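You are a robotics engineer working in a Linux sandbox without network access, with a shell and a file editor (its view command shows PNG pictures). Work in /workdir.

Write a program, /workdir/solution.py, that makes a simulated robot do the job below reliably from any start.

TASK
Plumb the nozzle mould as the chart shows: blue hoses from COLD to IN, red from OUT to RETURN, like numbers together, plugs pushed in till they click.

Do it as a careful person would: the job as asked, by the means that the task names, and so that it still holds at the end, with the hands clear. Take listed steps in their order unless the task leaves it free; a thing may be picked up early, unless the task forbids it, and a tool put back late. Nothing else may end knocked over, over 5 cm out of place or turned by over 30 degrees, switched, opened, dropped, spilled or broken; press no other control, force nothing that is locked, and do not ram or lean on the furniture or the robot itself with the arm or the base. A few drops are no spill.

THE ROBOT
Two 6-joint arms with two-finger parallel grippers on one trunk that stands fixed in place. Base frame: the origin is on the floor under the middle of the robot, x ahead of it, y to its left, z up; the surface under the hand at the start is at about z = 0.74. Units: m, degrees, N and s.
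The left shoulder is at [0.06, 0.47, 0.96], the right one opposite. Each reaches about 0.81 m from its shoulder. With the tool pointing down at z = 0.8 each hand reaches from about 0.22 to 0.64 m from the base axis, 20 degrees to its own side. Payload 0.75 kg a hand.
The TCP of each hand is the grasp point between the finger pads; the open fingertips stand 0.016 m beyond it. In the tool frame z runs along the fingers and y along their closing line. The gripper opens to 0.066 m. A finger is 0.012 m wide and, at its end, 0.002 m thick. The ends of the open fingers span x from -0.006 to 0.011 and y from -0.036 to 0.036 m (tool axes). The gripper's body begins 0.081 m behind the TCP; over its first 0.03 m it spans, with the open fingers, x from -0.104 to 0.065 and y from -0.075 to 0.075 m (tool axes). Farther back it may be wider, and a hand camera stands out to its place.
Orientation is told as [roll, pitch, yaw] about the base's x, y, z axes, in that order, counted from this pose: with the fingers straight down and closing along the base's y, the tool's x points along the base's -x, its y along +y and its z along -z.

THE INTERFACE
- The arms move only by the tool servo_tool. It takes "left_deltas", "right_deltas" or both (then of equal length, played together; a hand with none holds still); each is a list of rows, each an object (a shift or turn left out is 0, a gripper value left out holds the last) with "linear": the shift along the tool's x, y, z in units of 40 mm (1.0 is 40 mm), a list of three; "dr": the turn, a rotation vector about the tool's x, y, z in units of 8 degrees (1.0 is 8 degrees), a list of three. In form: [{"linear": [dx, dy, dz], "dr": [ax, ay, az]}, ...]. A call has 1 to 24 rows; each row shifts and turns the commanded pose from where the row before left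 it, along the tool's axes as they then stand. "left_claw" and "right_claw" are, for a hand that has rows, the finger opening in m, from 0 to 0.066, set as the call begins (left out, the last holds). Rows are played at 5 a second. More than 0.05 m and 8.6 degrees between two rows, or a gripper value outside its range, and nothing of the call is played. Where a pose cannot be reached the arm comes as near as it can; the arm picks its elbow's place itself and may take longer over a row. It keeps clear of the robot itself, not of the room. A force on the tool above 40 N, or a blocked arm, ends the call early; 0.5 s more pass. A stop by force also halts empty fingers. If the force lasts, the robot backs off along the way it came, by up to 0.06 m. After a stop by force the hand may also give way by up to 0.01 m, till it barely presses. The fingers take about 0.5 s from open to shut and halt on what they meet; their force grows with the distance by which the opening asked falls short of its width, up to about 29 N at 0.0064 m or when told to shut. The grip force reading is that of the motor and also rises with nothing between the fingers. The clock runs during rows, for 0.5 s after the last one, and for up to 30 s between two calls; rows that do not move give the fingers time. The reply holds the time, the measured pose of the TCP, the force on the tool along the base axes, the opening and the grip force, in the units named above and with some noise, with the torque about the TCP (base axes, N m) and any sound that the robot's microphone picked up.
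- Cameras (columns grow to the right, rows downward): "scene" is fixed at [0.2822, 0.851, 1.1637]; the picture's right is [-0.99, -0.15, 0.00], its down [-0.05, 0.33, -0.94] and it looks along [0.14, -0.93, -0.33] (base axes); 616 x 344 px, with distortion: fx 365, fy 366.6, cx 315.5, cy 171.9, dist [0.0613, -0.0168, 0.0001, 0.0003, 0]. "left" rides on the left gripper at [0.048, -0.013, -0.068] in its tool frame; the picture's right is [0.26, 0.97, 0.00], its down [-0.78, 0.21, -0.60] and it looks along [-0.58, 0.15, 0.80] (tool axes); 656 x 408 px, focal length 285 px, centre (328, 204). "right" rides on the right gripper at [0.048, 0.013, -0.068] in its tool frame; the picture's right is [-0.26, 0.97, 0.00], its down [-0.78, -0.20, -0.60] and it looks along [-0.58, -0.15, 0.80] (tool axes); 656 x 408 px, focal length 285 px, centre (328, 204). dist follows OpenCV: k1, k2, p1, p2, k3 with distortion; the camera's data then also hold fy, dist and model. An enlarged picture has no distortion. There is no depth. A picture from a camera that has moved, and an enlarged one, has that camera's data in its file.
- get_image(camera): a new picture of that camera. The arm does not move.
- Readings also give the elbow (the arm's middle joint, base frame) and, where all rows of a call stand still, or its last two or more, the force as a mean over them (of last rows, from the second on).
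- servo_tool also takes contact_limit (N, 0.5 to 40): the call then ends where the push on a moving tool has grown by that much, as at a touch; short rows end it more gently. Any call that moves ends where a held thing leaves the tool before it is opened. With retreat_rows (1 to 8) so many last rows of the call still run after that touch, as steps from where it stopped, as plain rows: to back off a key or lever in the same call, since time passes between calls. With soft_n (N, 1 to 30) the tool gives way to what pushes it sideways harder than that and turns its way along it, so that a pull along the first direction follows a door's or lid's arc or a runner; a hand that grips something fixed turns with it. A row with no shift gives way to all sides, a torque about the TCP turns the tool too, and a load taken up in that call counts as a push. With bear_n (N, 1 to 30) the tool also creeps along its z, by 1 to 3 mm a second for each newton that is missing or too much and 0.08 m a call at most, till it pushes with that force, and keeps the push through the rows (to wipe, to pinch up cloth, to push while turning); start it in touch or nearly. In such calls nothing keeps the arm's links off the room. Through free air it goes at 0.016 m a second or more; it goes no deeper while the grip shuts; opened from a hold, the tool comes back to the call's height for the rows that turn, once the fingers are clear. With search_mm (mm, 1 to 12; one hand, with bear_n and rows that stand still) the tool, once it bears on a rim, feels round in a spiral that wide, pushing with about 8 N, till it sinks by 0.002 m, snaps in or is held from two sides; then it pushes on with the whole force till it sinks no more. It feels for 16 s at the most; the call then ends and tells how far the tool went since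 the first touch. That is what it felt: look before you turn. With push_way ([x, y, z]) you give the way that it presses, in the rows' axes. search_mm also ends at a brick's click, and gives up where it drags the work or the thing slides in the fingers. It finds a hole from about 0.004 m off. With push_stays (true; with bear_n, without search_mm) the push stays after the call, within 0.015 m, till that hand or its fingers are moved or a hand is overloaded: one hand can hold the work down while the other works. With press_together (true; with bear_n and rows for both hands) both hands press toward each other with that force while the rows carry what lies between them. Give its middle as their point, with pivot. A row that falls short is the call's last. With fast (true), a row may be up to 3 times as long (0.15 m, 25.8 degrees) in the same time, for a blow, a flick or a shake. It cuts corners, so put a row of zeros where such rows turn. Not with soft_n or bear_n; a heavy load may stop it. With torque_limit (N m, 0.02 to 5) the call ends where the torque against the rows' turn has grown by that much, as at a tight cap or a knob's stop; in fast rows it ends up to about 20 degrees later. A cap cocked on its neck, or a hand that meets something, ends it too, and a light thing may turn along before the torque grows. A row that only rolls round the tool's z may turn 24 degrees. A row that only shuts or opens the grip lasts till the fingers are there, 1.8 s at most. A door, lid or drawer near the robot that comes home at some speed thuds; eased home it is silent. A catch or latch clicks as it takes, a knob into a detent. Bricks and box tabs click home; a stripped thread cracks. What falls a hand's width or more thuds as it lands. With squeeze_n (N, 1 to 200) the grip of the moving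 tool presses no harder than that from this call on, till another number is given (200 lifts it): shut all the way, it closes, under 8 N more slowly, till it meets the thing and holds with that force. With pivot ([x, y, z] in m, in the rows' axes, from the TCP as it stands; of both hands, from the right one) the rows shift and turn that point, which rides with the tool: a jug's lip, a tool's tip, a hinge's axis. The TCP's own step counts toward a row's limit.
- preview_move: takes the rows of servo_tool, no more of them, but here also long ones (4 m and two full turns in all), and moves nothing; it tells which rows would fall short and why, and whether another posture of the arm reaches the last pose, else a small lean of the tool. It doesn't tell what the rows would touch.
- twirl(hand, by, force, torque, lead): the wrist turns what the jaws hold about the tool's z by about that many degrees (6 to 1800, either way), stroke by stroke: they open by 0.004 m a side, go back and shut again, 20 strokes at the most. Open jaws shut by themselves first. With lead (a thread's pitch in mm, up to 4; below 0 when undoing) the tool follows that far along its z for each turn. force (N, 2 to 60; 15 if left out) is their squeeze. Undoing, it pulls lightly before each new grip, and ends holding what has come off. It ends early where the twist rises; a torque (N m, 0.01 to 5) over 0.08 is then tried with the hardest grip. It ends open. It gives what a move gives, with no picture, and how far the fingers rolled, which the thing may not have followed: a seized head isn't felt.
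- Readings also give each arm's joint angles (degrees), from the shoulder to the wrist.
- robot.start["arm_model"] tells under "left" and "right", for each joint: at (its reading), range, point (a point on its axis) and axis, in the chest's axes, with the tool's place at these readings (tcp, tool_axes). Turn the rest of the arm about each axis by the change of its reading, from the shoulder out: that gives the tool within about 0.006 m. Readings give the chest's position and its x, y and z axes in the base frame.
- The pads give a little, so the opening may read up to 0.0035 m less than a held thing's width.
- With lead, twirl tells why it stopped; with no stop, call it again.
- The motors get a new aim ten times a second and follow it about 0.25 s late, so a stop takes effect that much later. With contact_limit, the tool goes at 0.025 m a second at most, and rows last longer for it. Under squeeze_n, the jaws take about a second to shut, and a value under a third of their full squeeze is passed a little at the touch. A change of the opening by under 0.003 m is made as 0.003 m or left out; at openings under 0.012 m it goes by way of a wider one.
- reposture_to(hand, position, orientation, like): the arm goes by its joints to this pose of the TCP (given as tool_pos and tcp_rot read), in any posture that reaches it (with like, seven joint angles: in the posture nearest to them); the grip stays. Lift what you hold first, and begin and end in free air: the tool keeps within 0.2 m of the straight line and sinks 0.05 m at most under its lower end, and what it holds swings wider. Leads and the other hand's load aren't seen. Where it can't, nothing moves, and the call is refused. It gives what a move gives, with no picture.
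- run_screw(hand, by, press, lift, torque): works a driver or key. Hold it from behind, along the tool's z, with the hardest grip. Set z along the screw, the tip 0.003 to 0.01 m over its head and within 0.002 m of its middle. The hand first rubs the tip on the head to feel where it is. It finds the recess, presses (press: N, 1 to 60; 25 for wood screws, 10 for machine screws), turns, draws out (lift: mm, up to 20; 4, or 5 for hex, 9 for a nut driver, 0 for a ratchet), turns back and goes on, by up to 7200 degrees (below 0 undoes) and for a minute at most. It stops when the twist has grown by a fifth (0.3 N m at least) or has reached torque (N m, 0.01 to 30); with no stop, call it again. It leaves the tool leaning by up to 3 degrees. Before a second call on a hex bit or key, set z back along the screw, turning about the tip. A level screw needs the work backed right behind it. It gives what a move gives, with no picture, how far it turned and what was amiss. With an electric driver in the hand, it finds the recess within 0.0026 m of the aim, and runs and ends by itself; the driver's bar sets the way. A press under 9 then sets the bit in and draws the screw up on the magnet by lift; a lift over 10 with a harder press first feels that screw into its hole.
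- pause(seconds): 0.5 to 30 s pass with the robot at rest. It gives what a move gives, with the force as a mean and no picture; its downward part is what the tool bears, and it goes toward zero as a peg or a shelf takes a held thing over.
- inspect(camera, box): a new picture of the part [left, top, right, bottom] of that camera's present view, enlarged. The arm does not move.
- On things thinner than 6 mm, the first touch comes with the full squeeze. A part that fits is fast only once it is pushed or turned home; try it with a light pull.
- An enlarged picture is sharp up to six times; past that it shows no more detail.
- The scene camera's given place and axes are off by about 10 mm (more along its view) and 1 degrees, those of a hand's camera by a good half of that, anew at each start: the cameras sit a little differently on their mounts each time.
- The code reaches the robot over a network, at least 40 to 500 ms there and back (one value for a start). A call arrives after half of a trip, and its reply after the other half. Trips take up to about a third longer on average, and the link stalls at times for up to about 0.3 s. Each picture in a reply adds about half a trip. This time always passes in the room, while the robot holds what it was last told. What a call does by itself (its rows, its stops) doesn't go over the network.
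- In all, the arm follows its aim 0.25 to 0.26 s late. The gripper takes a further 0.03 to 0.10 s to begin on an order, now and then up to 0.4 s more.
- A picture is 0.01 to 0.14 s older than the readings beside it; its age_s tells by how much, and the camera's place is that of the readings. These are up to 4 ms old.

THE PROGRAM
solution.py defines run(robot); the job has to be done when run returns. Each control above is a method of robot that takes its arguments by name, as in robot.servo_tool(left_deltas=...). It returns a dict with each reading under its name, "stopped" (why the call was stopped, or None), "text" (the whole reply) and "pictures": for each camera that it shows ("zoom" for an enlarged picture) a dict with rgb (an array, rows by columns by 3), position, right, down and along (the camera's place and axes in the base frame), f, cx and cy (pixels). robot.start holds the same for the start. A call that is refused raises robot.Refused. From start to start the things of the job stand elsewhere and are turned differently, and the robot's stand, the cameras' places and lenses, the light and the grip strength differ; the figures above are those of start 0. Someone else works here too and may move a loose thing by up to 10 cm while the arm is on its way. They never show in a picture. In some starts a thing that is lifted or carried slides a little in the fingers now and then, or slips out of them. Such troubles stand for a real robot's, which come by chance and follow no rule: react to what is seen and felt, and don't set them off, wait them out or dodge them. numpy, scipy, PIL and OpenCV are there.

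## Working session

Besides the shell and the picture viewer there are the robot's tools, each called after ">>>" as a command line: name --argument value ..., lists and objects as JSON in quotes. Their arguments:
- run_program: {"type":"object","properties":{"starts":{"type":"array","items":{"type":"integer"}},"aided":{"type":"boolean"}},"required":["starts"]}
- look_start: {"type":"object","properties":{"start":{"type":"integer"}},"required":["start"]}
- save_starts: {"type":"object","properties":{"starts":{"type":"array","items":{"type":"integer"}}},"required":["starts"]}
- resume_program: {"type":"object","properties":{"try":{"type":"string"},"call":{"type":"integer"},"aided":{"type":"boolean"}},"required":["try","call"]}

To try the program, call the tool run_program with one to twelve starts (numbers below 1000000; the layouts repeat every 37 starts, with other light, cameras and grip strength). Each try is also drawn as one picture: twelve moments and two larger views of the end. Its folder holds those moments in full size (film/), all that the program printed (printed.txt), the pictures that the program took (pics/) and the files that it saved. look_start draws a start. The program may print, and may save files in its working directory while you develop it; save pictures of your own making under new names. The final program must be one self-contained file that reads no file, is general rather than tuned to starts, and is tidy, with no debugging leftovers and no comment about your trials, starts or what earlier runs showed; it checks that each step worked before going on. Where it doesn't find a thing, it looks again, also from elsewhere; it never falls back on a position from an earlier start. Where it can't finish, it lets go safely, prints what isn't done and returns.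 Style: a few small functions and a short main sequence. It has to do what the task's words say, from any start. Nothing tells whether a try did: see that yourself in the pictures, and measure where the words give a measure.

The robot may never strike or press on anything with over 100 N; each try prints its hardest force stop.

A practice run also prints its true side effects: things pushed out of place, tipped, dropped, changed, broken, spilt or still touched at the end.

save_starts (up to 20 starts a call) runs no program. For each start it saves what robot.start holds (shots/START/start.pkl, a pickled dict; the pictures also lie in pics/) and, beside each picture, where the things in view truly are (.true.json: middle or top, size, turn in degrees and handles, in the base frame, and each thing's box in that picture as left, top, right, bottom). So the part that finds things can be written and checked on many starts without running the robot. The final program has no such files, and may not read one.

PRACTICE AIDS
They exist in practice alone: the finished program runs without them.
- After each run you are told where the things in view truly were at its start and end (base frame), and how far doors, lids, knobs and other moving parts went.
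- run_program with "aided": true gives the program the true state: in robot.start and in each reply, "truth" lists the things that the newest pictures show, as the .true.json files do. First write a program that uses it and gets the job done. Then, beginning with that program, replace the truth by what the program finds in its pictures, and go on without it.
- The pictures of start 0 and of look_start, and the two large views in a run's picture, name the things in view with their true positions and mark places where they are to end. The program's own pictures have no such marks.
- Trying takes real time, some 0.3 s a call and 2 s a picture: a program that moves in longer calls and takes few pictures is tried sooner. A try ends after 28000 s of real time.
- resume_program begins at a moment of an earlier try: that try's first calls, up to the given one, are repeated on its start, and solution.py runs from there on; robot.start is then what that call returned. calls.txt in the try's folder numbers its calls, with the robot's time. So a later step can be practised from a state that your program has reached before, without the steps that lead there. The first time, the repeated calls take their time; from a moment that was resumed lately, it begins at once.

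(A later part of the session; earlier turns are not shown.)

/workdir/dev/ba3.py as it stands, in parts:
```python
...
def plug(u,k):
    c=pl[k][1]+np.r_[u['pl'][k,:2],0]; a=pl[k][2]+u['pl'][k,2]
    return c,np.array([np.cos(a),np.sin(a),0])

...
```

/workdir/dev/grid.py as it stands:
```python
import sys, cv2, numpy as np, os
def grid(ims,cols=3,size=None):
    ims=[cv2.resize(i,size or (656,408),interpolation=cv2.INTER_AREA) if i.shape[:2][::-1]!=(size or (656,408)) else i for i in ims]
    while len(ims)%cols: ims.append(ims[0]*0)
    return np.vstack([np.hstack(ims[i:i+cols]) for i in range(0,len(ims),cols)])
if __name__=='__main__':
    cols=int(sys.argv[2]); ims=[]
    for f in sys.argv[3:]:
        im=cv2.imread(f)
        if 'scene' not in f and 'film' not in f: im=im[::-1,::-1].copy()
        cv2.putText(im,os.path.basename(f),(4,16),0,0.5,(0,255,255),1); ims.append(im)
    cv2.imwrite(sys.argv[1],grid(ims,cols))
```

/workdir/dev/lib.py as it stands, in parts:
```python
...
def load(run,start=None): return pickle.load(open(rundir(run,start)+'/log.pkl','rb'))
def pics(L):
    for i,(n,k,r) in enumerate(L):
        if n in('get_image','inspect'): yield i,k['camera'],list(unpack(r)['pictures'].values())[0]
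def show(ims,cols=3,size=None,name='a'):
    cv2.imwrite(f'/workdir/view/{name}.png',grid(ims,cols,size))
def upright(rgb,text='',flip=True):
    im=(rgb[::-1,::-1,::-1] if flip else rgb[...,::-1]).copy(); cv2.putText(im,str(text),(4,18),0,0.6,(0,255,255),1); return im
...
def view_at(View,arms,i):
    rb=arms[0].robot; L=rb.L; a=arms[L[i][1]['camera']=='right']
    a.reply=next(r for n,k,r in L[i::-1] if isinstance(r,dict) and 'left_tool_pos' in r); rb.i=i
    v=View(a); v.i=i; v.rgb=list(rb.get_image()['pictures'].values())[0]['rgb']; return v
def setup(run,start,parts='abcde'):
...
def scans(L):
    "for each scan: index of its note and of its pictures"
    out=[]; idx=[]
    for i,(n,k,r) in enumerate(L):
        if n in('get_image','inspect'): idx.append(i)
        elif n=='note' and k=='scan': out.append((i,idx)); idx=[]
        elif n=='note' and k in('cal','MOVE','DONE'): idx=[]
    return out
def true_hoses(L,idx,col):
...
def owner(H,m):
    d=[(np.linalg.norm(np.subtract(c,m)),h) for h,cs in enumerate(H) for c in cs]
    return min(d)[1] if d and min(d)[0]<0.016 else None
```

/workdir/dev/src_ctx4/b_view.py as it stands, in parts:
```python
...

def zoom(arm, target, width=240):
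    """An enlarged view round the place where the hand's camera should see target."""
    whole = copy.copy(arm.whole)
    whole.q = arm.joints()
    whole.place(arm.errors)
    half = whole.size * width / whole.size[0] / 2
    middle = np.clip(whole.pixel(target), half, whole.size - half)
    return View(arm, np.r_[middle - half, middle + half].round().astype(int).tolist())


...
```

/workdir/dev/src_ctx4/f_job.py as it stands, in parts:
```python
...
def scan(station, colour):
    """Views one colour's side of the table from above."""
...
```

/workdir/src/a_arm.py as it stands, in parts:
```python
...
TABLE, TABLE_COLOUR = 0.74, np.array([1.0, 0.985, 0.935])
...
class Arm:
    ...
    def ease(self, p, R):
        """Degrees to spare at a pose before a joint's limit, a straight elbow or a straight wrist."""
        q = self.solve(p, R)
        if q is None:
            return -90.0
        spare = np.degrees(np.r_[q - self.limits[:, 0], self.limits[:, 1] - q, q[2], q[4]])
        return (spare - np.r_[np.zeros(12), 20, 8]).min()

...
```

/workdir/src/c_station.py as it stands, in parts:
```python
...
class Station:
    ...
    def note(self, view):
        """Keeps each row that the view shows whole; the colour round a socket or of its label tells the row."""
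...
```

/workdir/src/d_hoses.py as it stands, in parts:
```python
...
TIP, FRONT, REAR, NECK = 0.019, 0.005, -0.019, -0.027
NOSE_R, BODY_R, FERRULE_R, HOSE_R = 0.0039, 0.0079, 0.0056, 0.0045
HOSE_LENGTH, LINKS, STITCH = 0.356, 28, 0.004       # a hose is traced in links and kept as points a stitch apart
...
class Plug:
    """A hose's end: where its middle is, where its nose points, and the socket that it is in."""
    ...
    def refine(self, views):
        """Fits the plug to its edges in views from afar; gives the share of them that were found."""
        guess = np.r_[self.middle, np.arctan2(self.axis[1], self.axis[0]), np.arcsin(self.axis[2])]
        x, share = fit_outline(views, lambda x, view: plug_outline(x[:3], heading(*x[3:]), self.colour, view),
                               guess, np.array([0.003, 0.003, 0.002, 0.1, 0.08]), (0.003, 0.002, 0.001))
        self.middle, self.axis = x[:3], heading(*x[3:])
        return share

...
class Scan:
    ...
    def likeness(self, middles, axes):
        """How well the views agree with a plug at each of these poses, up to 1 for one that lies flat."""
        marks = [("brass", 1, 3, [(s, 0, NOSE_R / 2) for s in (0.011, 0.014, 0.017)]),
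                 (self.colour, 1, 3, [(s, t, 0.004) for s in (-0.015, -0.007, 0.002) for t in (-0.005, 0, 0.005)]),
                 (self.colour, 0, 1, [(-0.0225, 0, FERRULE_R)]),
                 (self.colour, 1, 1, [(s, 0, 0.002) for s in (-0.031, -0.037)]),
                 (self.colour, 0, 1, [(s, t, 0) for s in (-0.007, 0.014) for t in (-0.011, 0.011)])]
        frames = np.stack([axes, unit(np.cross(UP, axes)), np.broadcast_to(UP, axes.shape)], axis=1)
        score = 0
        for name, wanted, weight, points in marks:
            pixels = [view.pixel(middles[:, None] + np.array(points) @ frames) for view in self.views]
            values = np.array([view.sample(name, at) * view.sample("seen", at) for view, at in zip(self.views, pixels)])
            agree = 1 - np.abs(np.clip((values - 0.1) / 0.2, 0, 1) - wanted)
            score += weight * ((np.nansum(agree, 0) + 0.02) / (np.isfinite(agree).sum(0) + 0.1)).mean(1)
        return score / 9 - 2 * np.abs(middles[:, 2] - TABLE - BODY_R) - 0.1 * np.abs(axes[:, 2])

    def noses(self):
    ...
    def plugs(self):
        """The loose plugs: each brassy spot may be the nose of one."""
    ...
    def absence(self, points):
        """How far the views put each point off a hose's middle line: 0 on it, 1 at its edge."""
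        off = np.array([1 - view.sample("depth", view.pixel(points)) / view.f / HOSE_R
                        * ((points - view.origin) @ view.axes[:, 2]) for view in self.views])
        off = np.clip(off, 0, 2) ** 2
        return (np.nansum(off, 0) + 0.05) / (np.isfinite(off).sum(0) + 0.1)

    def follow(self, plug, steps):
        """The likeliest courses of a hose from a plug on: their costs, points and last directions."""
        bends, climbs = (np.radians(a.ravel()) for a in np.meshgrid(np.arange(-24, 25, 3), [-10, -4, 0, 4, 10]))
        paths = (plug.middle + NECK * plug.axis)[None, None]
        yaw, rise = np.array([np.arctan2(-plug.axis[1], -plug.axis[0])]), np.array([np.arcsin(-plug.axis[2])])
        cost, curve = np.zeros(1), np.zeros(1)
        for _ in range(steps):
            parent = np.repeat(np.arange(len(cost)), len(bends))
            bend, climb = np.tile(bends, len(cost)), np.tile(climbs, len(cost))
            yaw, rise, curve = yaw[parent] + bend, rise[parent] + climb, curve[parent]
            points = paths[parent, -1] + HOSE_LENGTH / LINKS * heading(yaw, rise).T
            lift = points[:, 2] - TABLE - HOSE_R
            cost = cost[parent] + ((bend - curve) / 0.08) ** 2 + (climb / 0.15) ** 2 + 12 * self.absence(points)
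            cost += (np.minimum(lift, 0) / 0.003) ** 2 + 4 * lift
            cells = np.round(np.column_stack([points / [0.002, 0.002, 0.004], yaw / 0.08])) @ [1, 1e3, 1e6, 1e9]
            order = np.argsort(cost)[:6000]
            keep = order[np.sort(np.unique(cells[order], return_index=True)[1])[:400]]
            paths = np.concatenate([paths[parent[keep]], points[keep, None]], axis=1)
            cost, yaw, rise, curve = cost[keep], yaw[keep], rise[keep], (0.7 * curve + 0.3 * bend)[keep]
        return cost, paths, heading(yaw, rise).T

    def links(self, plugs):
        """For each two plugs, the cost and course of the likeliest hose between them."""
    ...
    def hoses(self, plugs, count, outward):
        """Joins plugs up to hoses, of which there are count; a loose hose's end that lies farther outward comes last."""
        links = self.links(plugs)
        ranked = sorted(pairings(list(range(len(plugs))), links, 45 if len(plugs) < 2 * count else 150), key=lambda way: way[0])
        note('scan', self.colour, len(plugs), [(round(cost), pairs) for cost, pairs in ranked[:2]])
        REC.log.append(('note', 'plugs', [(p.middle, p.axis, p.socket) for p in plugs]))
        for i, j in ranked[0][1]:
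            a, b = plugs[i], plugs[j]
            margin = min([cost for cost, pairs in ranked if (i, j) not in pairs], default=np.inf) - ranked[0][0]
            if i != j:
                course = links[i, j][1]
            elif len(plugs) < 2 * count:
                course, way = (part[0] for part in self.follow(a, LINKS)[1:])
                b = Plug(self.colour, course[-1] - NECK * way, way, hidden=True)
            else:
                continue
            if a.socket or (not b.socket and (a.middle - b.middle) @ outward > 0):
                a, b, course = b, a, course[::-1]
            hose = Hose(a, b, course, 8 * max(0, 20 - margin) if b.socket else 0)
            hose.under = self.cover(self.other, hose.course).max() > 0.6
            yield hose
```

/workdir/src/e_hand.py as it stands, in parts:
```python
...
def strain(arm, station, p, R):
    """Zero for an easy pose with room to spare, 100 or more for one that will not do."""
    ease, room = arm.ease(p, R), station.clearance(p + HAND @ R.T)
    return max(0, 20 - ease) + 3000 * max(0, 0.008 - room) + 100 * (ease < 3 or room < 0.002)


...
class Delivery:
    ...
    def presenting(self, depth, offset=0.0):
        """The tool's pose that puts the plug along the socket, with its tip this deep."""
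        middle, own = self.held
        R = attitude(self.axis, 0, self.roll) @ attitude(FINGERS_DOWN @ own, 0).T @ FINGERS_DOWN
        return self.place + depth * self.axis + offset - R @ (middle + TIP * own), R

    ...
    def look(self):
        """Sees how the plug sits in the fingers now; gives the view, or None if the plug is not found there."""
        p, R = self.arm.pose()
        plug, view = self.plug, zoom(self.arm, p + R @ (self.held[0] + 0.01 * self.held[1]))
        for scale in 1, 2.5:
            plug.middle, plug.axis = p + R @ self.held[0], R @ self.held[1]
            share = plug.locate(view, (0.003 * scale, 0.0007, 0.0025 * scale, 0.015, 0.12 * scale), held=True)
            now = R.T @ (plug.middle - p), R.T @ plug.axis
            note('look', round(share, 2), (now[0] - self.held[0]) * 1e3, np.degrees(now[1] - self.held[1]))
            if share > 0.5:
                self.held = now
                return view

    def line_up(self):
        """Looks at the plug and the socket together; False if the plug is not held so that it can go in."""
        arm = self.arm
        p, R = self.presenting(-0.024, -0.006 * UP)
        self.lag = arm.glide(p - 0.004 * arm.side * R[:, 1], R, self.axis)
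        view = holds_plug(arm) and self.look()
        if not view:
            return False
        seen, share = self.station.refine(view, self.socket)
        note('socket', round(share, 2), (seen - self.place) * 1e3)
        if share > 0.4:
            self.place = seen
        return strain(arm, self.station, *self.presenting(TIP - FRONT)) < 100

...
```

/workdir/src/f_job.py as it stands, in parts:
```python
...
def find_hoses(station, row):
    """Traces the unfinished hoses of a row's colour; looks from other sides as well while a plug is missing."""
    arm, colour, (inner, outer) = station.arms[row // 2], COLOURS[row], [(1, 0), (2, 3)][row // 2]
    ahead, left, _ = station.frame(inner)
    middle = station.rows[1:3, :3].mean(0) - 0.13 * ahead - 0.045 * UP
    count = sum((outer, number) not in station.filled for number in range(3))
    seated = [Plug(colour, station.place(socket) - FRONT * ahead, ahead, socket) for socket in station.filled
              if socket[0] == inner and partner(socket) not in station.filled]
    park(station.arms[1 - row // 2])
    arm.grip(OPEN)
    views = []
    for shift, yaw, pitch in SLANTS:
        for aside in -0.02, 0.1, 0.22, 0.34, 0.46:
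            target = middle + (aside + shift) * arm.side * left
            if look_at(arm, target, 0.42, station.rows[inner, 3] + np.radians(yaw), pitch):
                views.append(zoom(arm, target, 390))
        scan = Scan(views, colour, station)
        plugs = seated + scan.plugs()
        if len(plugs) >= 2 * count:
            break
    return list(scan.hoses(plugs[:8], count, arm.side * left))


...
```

View /workdir/view/a.png

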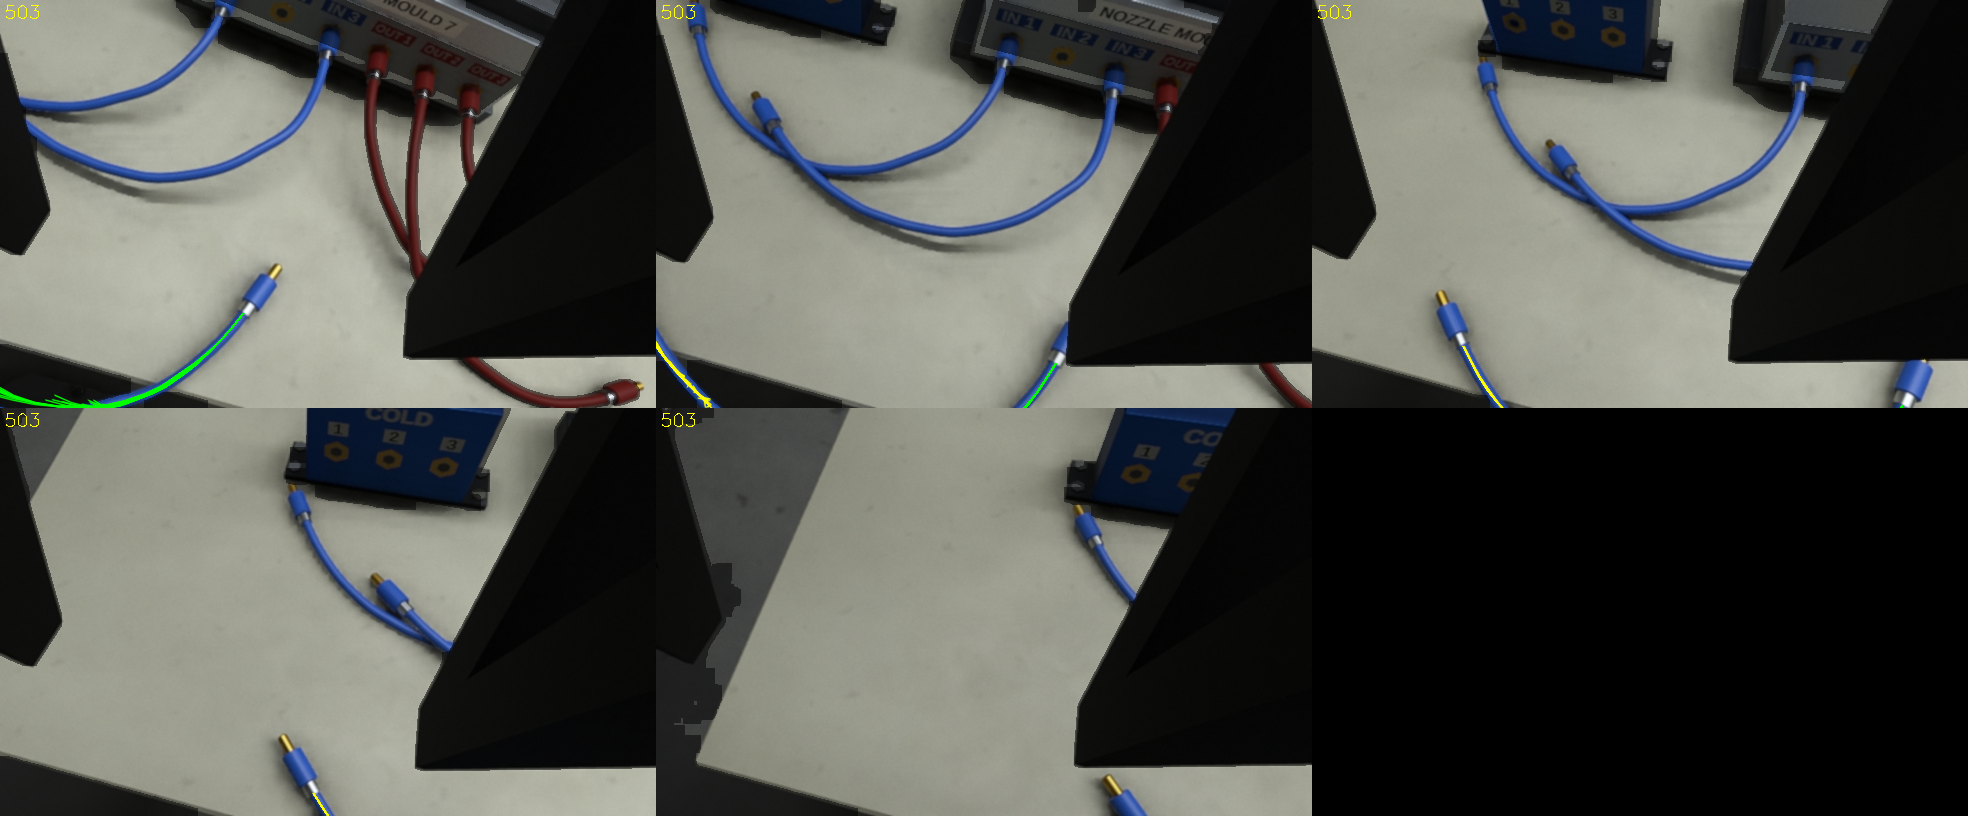

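```bash
cd /workdir; python3 - <<'E'
s=open('src/d_hoses.py').read()
s=s.replace("return (np.nansum(off, 0) + 0.05) / (np.isfinite(off).sum(0) + 0.1)","return (np.nansum(off, 0) + 0.02) / (np.isfinite(off).sum(0) + 0.1)")
s=s.replace("cost += (np.minimum(lift, 0) / 0.003) ** 2 + 4 * lift","cost += ((lift - lift.clip(0, 0.06)) / 0.003) ** 2 + 20 * lift")
s=s.replace("""        return score / 9 - 2 * np.abs(middles[:, 2] - TABLE - BODY_R) - 0.1 * np.abs(axes[:, 2])
""","""        lift = np.abs(middles[:, 2] - TABLE - BODY_R)
        return score / 9 - 0.05 * np.tanh(lift / 0.004) - lift - 0.1 * np.abs(axes[:, 2])
""")
s=s.replace("np.array([0.003, 0.003, 0.002, 0.1, 0.08])","np.array([0.003, 0.003, 0.0004, 0.1, 0.04])")
s=s.replace("""            elif len(plugs) < 2 * count:
                course, way = (part[0] for part in self.follow(a, LINKS)[1:])
                b = Plug(self.colour, course[-1] - NECK * way, way, hidden=True)
            else:
                continue
""","""            else:
                cost, course, way = (part[0] for part in self.follow(a, LINKS))
                b = Plug(self.colour, course[-1] - NECK * way, way, hidden=True)
                if cost > 200 and not a.socket:
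                    continue
""")
open('src/d_hoses.py','w').write(s)
s=open('src/f_job.py').read()
s=s.replace("views.append(zoom(arm, target, 390))","views.append(zoom(arm, target - 0.03 * ahead, 410))")
s=s.replace("""        plugs = seated + scan.plugs()
        if len(plugs) >= 2 * count:
            break
    return list(scan.hoses(plugs[:8], count, arm.side * left))
""","""        hoses = list(scan.hoses((seated + scan.plugs())[:8], count, arm.side * left))
        if sum(not (hose.plug.hidden or hose.far.hidden) for hose in hoses) >= count:
            break
    return hoses
""")
open('src/f_job.py','w').write(s)
s=open('dev/lib.py').read()
s=s.replace("elif n=='note' and k=='scan': out.append((i,idx)); idx=[]","""elif n=='note' and k=='scan':
            again=out and L[out[-1][0]][2][0]==r[0] and run_is_new(L,out[-1][0],i)
            out.append((i,(out[-1][1] if again else [])+idx)); idx=[]""")
s+='''
def run_is_new(L,a,b):
    "no gripper opening between two scan notes: the second adds views to the first"
    return not any(n=='servo_tool' and any('claw' in key for key in k) for n,k,r in L[a:b])
'''
open('dev/lib.py','w').write(s)
E
cd dev; cat > t22.py <<'E'
"plugs and pairing against the truth, with the present source"
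from lib import *
import multiprocessing as mp
def job(rs):
    run,start,only=rs; ns,L,arms,st=setup(run,start,'abcdef'); out=[]; Z=[]; C=[]; ns['REC']=types.SimpleNamespace(log=[]); last=[]; ns['note']=lambda *a:last.append(a)
    for n,(i,idx) in enumerate(scans(L)):
        if (only and i not in only) or (not only and n%2): continue
        col=L[i][2][0]; V=[view_at(ns['View'],arms,j) for j in idx]; sc=ns['Scan'](V,col,st); P=sc.plugs(); H=true_hoses(L,idx,col)
        T=[c for h in H for c in h if c[2]<0.785]
        for c in T:
            p=min(P,key=lambda p:np.linalg.norm(p.middle-c),default=None)
            if p is None or np.linalg.norm(p.middle-c)>0.012: out.append(f'{start}/{i} miss {c}')
            else:
                Z.append(p.middle[2]-c[2])
                if abs(Z[-1])>0.004: out.append(f'{start}/{i} z {c} {p.middle[2]:.3f}')
        P=[ns['Plug'](col,m,a,s) for m,a,s in L[i+1][2] if s]+P; K=sc.links(P); own=[owner(H,p.middle) for p in P]
        R=sorted(ns['pairings'](list(range(len(P))),K,60),key=lambda w:w[0])
        for a,b in R[0][1]:
            if a!=b:
                C.append(K[a,b][0]); m=min(c for c,p in R if (a,b) not in p)-R[0][0]
                if own[a]!=own[b] and None not in (own[a],own[b]): out.append(f'{start}/{i} WRONG {a,b} {K[a,b][0]:.0f} m{m:.0f}')
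                elif m<25: out.append(f'{start}/{i} close {a,b} {K[a,b][0]:.0f} m{m:.0f}')
            elif len(P)%2==0: out.append(f'{start}/{i} single {a}')
    return out+[f'{start}: z {np.percentile(np.array(Z)*1e3,[0,10,90,100]).round(1)} links {np.percentile(C,[0,50,90,100]).round()}']
if __name__=='__main__':
    jobs=[(int(a.split(':')[0]),int(a.split(':')[1].split('/')[0]),[int(x) for x in a.split('/')[1:]]) for a in sys.argv[1:]]
    for o in mp.Pool(2).map(job,jobs,1): print('; '.join(o))
E
time python3 t22.py 28:9 28:2 27:8 28:10 28:4 28:7
```

```text
9/90 miss [0.453, -0.038, 0.748]; 9/179 miss [0.453, -0.038, 0.748]; 9/271 miss [0.453, -0.038, 0.748]; 9/581 z [0.299, 0.18, 0.748] 0.756; 9: z [-1.9 -1.   1.6  7.5] links [22. 45. 50. 55.]
2: z [-1.2 -1.   0.4  0.7] links [21. 25. 39. 41.]
8/196 close (0, 2) 32 m20; 8/196 close (3, 5) 23 m20; 8/443 close (1, 3) 20 m23; 8/443 close (4, 5) 21 m23; 8/668 close (0, 2) 33 m21; 8/668 close (1, 3) 27 m21; 8: z [-0.3 -0.3  0.2  0.4] links [20. 26. 36. 40.]
10: z [-1.5 -0.6  0.   0.2] links [24. 36. 46. 50.]
4: z [-1.3 -0.6  0.2  0.6] links [24. 34. 42. 47.]
7: z [-1.9 -1.2 -0.3 -0.1] links [22. 35. 44. 48.]
real	3m46.740s
user	6m8.900s
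sys	0m1.494s
```

```bash
cd /workdir/dev; sed -n '/^636 MOVE/,/^794 DONE/p' ../runs/028_start9/notes.txt | grep -v -E "^[0-9]+ +glide" | cut -c1-150 | sed 's/  */ /g'; echo; sed -n '/^259 MOVE/,/DONE/p' ../runs/028_start10/notes.txt | grep -v -E "^[0-9]+ +glide"| cut -c1-150 | sed 's/  */ /g'
```

```text
636 MOVE 28 [0.447 0.138 0.749] (0, 2) left 20 0 0
640 hover 0.93 [ 2.4 -1.5 1. ] [449.2 136.5 750. ]
648 down [-0.7 2.3 1.8]
650 grip 14.5 33.1 [-6.8 -2. 15. ]
654 look 0.66 [0.1 0.4 0.3] [-0.1 -0.3 -0.4]
655 socket 0.33 [-0.1 0.7 -0. ]
661 enter [-0.4 -0.5 0.3]
663 push 5 0 [-0. -0.3 0.4] [ 0.4 -0.4] [-11.5, 5.0, 5.2] 
665 push 9 0 [0.5 0.2 0.4] [ 0.1 -0.4] [-16.6, 6.3, 4.9] 
669 look 0.68 [-1. 0. -0.9] [-2.3 -0.1 -8.5]
670 socket 0.33 [-0.1 0.7 0.2]
674 enter [ 0.1 -0. -0.6]
676 push 5 0 [ 0.2 -0.1 -0.5] [ 0.3 -0.5] [-11.8, 6.1, 4.9] 
678 push 9 0 [ 0.2 -0. -0.7] [ 0.4 -0.4] [-17.1, 6.5, 4.3] 
682 look 0.59 [ 0.4 -0.2 -1.8] [-1. -0.1 -8.5]
683 socket 0.17 [0.1 0.9 0.2]
685 DONE None
700 scan blue 6 [(390, [(0, 5), (1, 4), (2, 2), (3, 3)]), (644, [(0, 5), (1, 1), (2, 2), (3, 3), (4, 4)])]
703 MOVE 92 [0.445 0.143 0.752] (0, 2) left 25 7 0
707 hover 0.94 [ 2.1 -1.7 -2.3] [446.8 141.4 749.4]
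713 down [0.7 0.3 2. ]
715 grip 14.5 33.3 [-6.6 1.2 16.1]
719 look 0.72 [-0.5 0.7 -0.4] [-0.1 0.7 -0.2]
720 socket 0.33 [-0.3 0.6 0.1]
724 enter [-0.3 -0.5 -0.2]
726 push 5 0 [-0.1 -0.5 -0.4] [ 0.6 -0.2] [-8.8, 1.9, 5.4] 
728 push 9 0 [ 0.2 0. -0.5] [ 0.1 -0.3] [-17.8, 9.2, 4.6] 
732 look 0.72 [-0.4 -0.1 -0.5] [-1.3 -0.6 -2.9]
733 socket 0.33 [-0. 0.6 0.3]
743 enter [ 0.1 -0.4 -1. ]
745 push 5 0 [ 0.3 -0.4 -1.3] [ 0.4 -0.4] [-2.1, -3.9, 5.4] 
747 push 9 0 [ 0.4 -0.3 -1.1] [ 0.3 -0.3] [-18.1, 7.7, 4.8] 
751 look 0.7 [-0.3 -0.2 -1.1] [-1.4 -0.4 -4. ]
752 socket 0.33 [ 0.1 0.7 -0. ]
760 enter [ 0.8 -0.6 -0.4]
762 push 5 0 [ 2.3 0.5 -0.2] [ 0.2 -0.2] [-8.7, 3.4, 1.5] 
764 push 9 0 [ 3.5 0.4 -0.2] [-0.2 0. ] [-12.7, 4.5, 1.3] 
766 push 12 0 [4.3 0.5 0.1] [-0.2 0. ] [-20.9, 9.2, 1.5] 
768 push 14 0 [6.8 0.5 0.1] [-0.3 0.2] [-19.9, 8.8, 0.1] 
770 push 16 0 [7.4 0.5 0.3] [-0. 0.1] [-20.0, 4.4, 0.9] 
772 push 18 0 [7.8 0.5 0.3] [-0.1 -0. ] [-27.9, 9.9, -0.2] 
774 push 20 0 [8.2 0.6 0.1] [-0.1 -0. ] [-24.4, 5.1, 2.4] 
776 push 21 0 [8.5 0.5 0. ] [-0. -0.1] [-31.3, 10.1, 2.7] 
778 push 22 0 [8.9 0.5 0.2] [ 0.2 -0. ] [-23.3, 2.0, 4.9] 
780 push 23 0 [9. 0.5 0.2] [ 0.2 -0. ] [-22.6, 0.9, 5.7] 
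782 push 24 0 [9.2 0.4 0.1] [ 0.1 -0.1] [-26.3, 2.1, 4.6] 
784 push 24 0 [ 9.4 0.5 -0. ] [ 0.2 -0. ] [-24.2, 0.7, 10.4] 
786 push 24 0 [9.4 0.1 0. ] [ 0.1 -0.1] [6.5, -6.4, 3.7] the force on the tool pas
788 push 26 -1 [ 9.6 0.4 -0.3] [ 0. -0.1] [-20.1, -6.1, 5.3] 
790 push 26 -1 [9.7 0.4 0.1] [-0.1 0. ] [-25.3, 0.2, -9.6] 
792 push 26 -1 [14. 0.7 1.8] [-0.3 0.6] [-22.6, 0.0, -6.1] snap 
794 DONE home

259 MOVE 6 [ 0.438 -0.125 0.753] (2, 1) right 20 0 0
263 hover 0.9 [ 2.2 -0.4 -5.4] [ 439.9 -125.7 747.4]
271 down [-1.9 -0.9 0.1]
273 grip 14.5 32.7 [-8.3 -1.6 14.9]
277 look 0.89 [-2.1 -0.5 -0.8] [-0.2 0.3 -0.5]
278 socket 1.0 [-0.2 -0.4 -0.1]
292 enter [ 0.3 0.8 -1.4]
294 push 5 0 [ 0.3 0.7 -1.6] [-0.1 -0.3] [-14.0, -4.8, 0.9] 
296 push 9 0 [ 0.4 0.6 -1.7] [-0.1 -0.3] [-16.3, -6.1, 1.5] 
300 look 0.94 [-0.7 -0.1 0.8] [ -2.7 -0.2 -10.9]
301 socket 1.0 [ 0. 0.1 -0.1]
303 DONE None
```

```bash
cd /workdir/dev; python3 - <<'E'
from lib import *
L=load(28,9); P={i:p for i,c,p in pics(L) if i in (653,668,681,718,731,750)}
show([upright(p['rgb'],i) for i,p in P.items()],3)
E
sed -n '/^636 MOVE/,/^764 /p' ../runs/028_start9/notes.txt | grep -E "^[0-9]+ +glide" | cut -c1-60 | sed 's/  */ /g'; sed -n '/^259 MOVE/,/DONE/p' ../runs/028_start10/notes.txt | grep -E "^[0-9]+ +glide"| cut -c1-150 | sed 's/  */ /g'
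```

```text
642 glide [ 0.8 -0.4 1.8] [-0.1 -0.4 -0.1 -0.4 0. 0.2]
644 glide [-0.9 0.9 -2. ] [-0.2 -0.5 -0.2 -0.2 0. 0.1]
646 glide [0.6 0.2 1. ] [-0.1 -0.3 -0.4 -0.2 0.3 0.1]
657 glide [-1.8 1. -1.4] [-0.1 -0.3 -1.2 0. 0.4 -0.3]
659 glide [-2.7 0.5 -0.3] [-0.2 -0.2 -1.4 0.1 0.6 -0.4]
672 glide [-2.1 -0.2 -0.1] [-0.2 -0.3 -1.1 -0. 0.3 -0.1]
709 glide [-1.8 1.4 -1.8] [-0.2 -0.5 -0.4 -0.3 0. 0.2]
711 glide [ 1.1 -0.3 0. ] [-0.2 -0.6 -0.3 -0.2 0. 0.1]
722 glide [-2. -0.3 -0.5] [-0.2 -0.4 -0.9 0.2 0.1 -0.2]
735 glide [-1.6 0.8 0.7] [-0.1 -0.2 -1.3 0.2 0.4 -0.3]
737 glide [-2. -1.4 -0.4] [-0.1 -0.3 -1. -0. 0.3 -0.2]
739 glide [-2.3 0.1 1.1] [-0.1 -0.1 -1.3 0.1 0.4 -0.2]
741 glide [-1.9 0.4 -0.5] [-0.1 -0.3 -1. -0.1 0.2 -0.2]
754 glide [-2.2 0.1 -1.1] [-0.2 -0.2 -1.2 0.3 0.3 -0.2]
756 glide [-1.3 -1. -0.3] [-0.2 -0.4 -0.9 0.2 0.2 -0.1]
758 glide [-2.4 -0.6 0.1] [-0.2 -0.4 -0.8 -0. 0.1 -0. ]
265 glide [-1.7 -1.9 -1.3] [ 0.2 -0.3 -0.2 -0.2 -0.2 0.2]
267 glide [1.4 0.7 1.2] [ 0.1 -0.2 -0.2 0.1 -0.1 -0.2]
269 glide [0.5 0.4 0.1] [ 0.1 -0.3 -0.1 0.2 -0. -0.1]
280 glide [-1.5 -0.9 -0.3] [-0.2 -0.3 -0.8 -0.2 0.1 0.2]
282 glide [-2.3 -0.8 0.7] [-0.2 -0.2 -0.8 -0.1 0. 0.1]
284 glide [-2.5 -0.4 -1.3] [-0.3 -0.3 -1. 0.1 0.2 -0.2]
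286 glide [-2.2 -0.3 0.8] [-0.3 -0.2 -1.1 0.4 0.3 -0.5]
288 glide [-2.5 -0.6 -0.9] [-0.2 -0.2 -1.2 0.2 0.3 -0.2]
290 glide [-1.9 -0.1 -0.1] [-0.2 -0.2 -1. 0. 0.1 -0.1]
```

View /workdir/view/a.png

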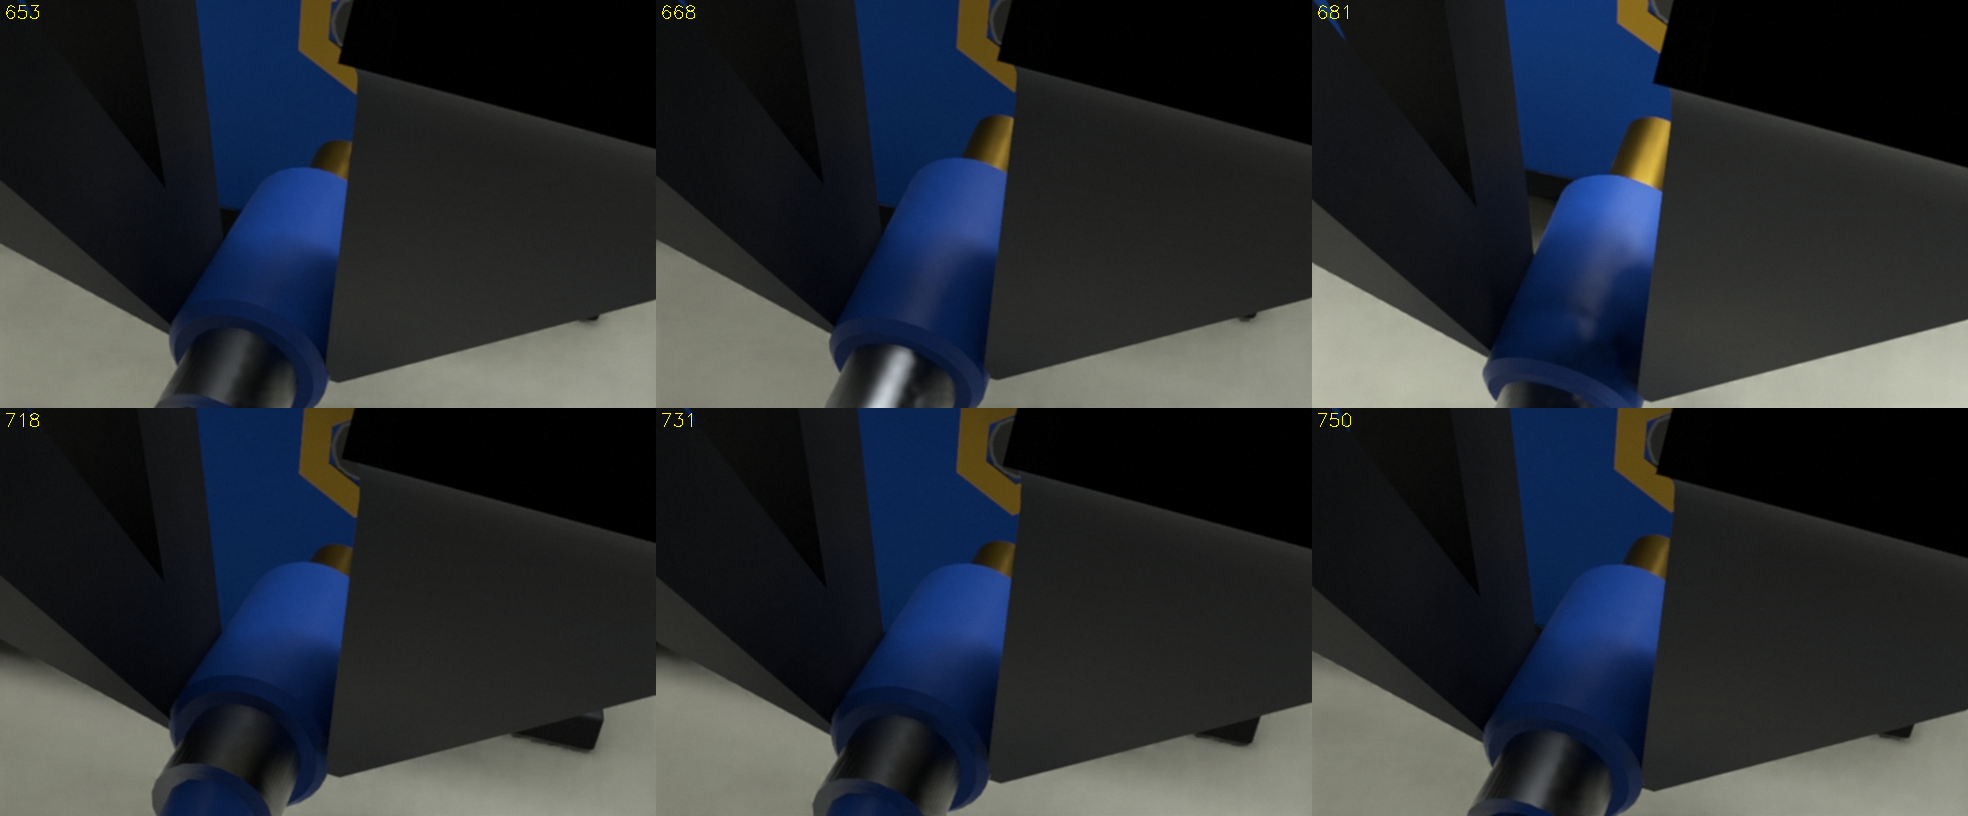

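```bash
cd /workdir; python3 - <<'E'
s=open('src/e_hand.py').read()
s=s.replace("zoom(self.arm, p + R @ (self.held[0] + 0.01 * self.held[1]))","zoom(self.arm, p + R @ (self.held[0] + 0.013 * self.held[1]), 280)")
s=s.replace("p - 0.004 * arm.side * R[:, 1]","p - 0.007 * arm.side * R[:, 1]")
s=s.replace("        if share > 0.4:\n            self.place = seen","        if share > 0.3:\n            self.place = seen")
s=s.replace("return max(0, 20 - ease) + 3000","return max(0, 20 - ease) + 3 * max(0, 10 - ease) + 3000")
s=s.replace("        return strain(arm, self.station, *self.presenting(TIP - FRONT)) < 100","        note('strain', round(arm.ease(*self.presenting(TIP - FRONT))), round(strain(arm, self.station, *self.presenting(TIP - FRONT))))\n        return strain(arm, self.station, *self.presenting(TIP - FRONT)) < 100")
open('src/e_hand.py','w').write(s)
s=open('src/b_view.py').read()
s=s.replace("def zoom(arm, target, width=240):","def zoom(arm, target, width):")
open('src/b_view.py','w').write(s)
E
sh dev/build.sh; rm -rf runs/00[1-9]_* runs/01[0-3]_*
```

```text
(no output)
```

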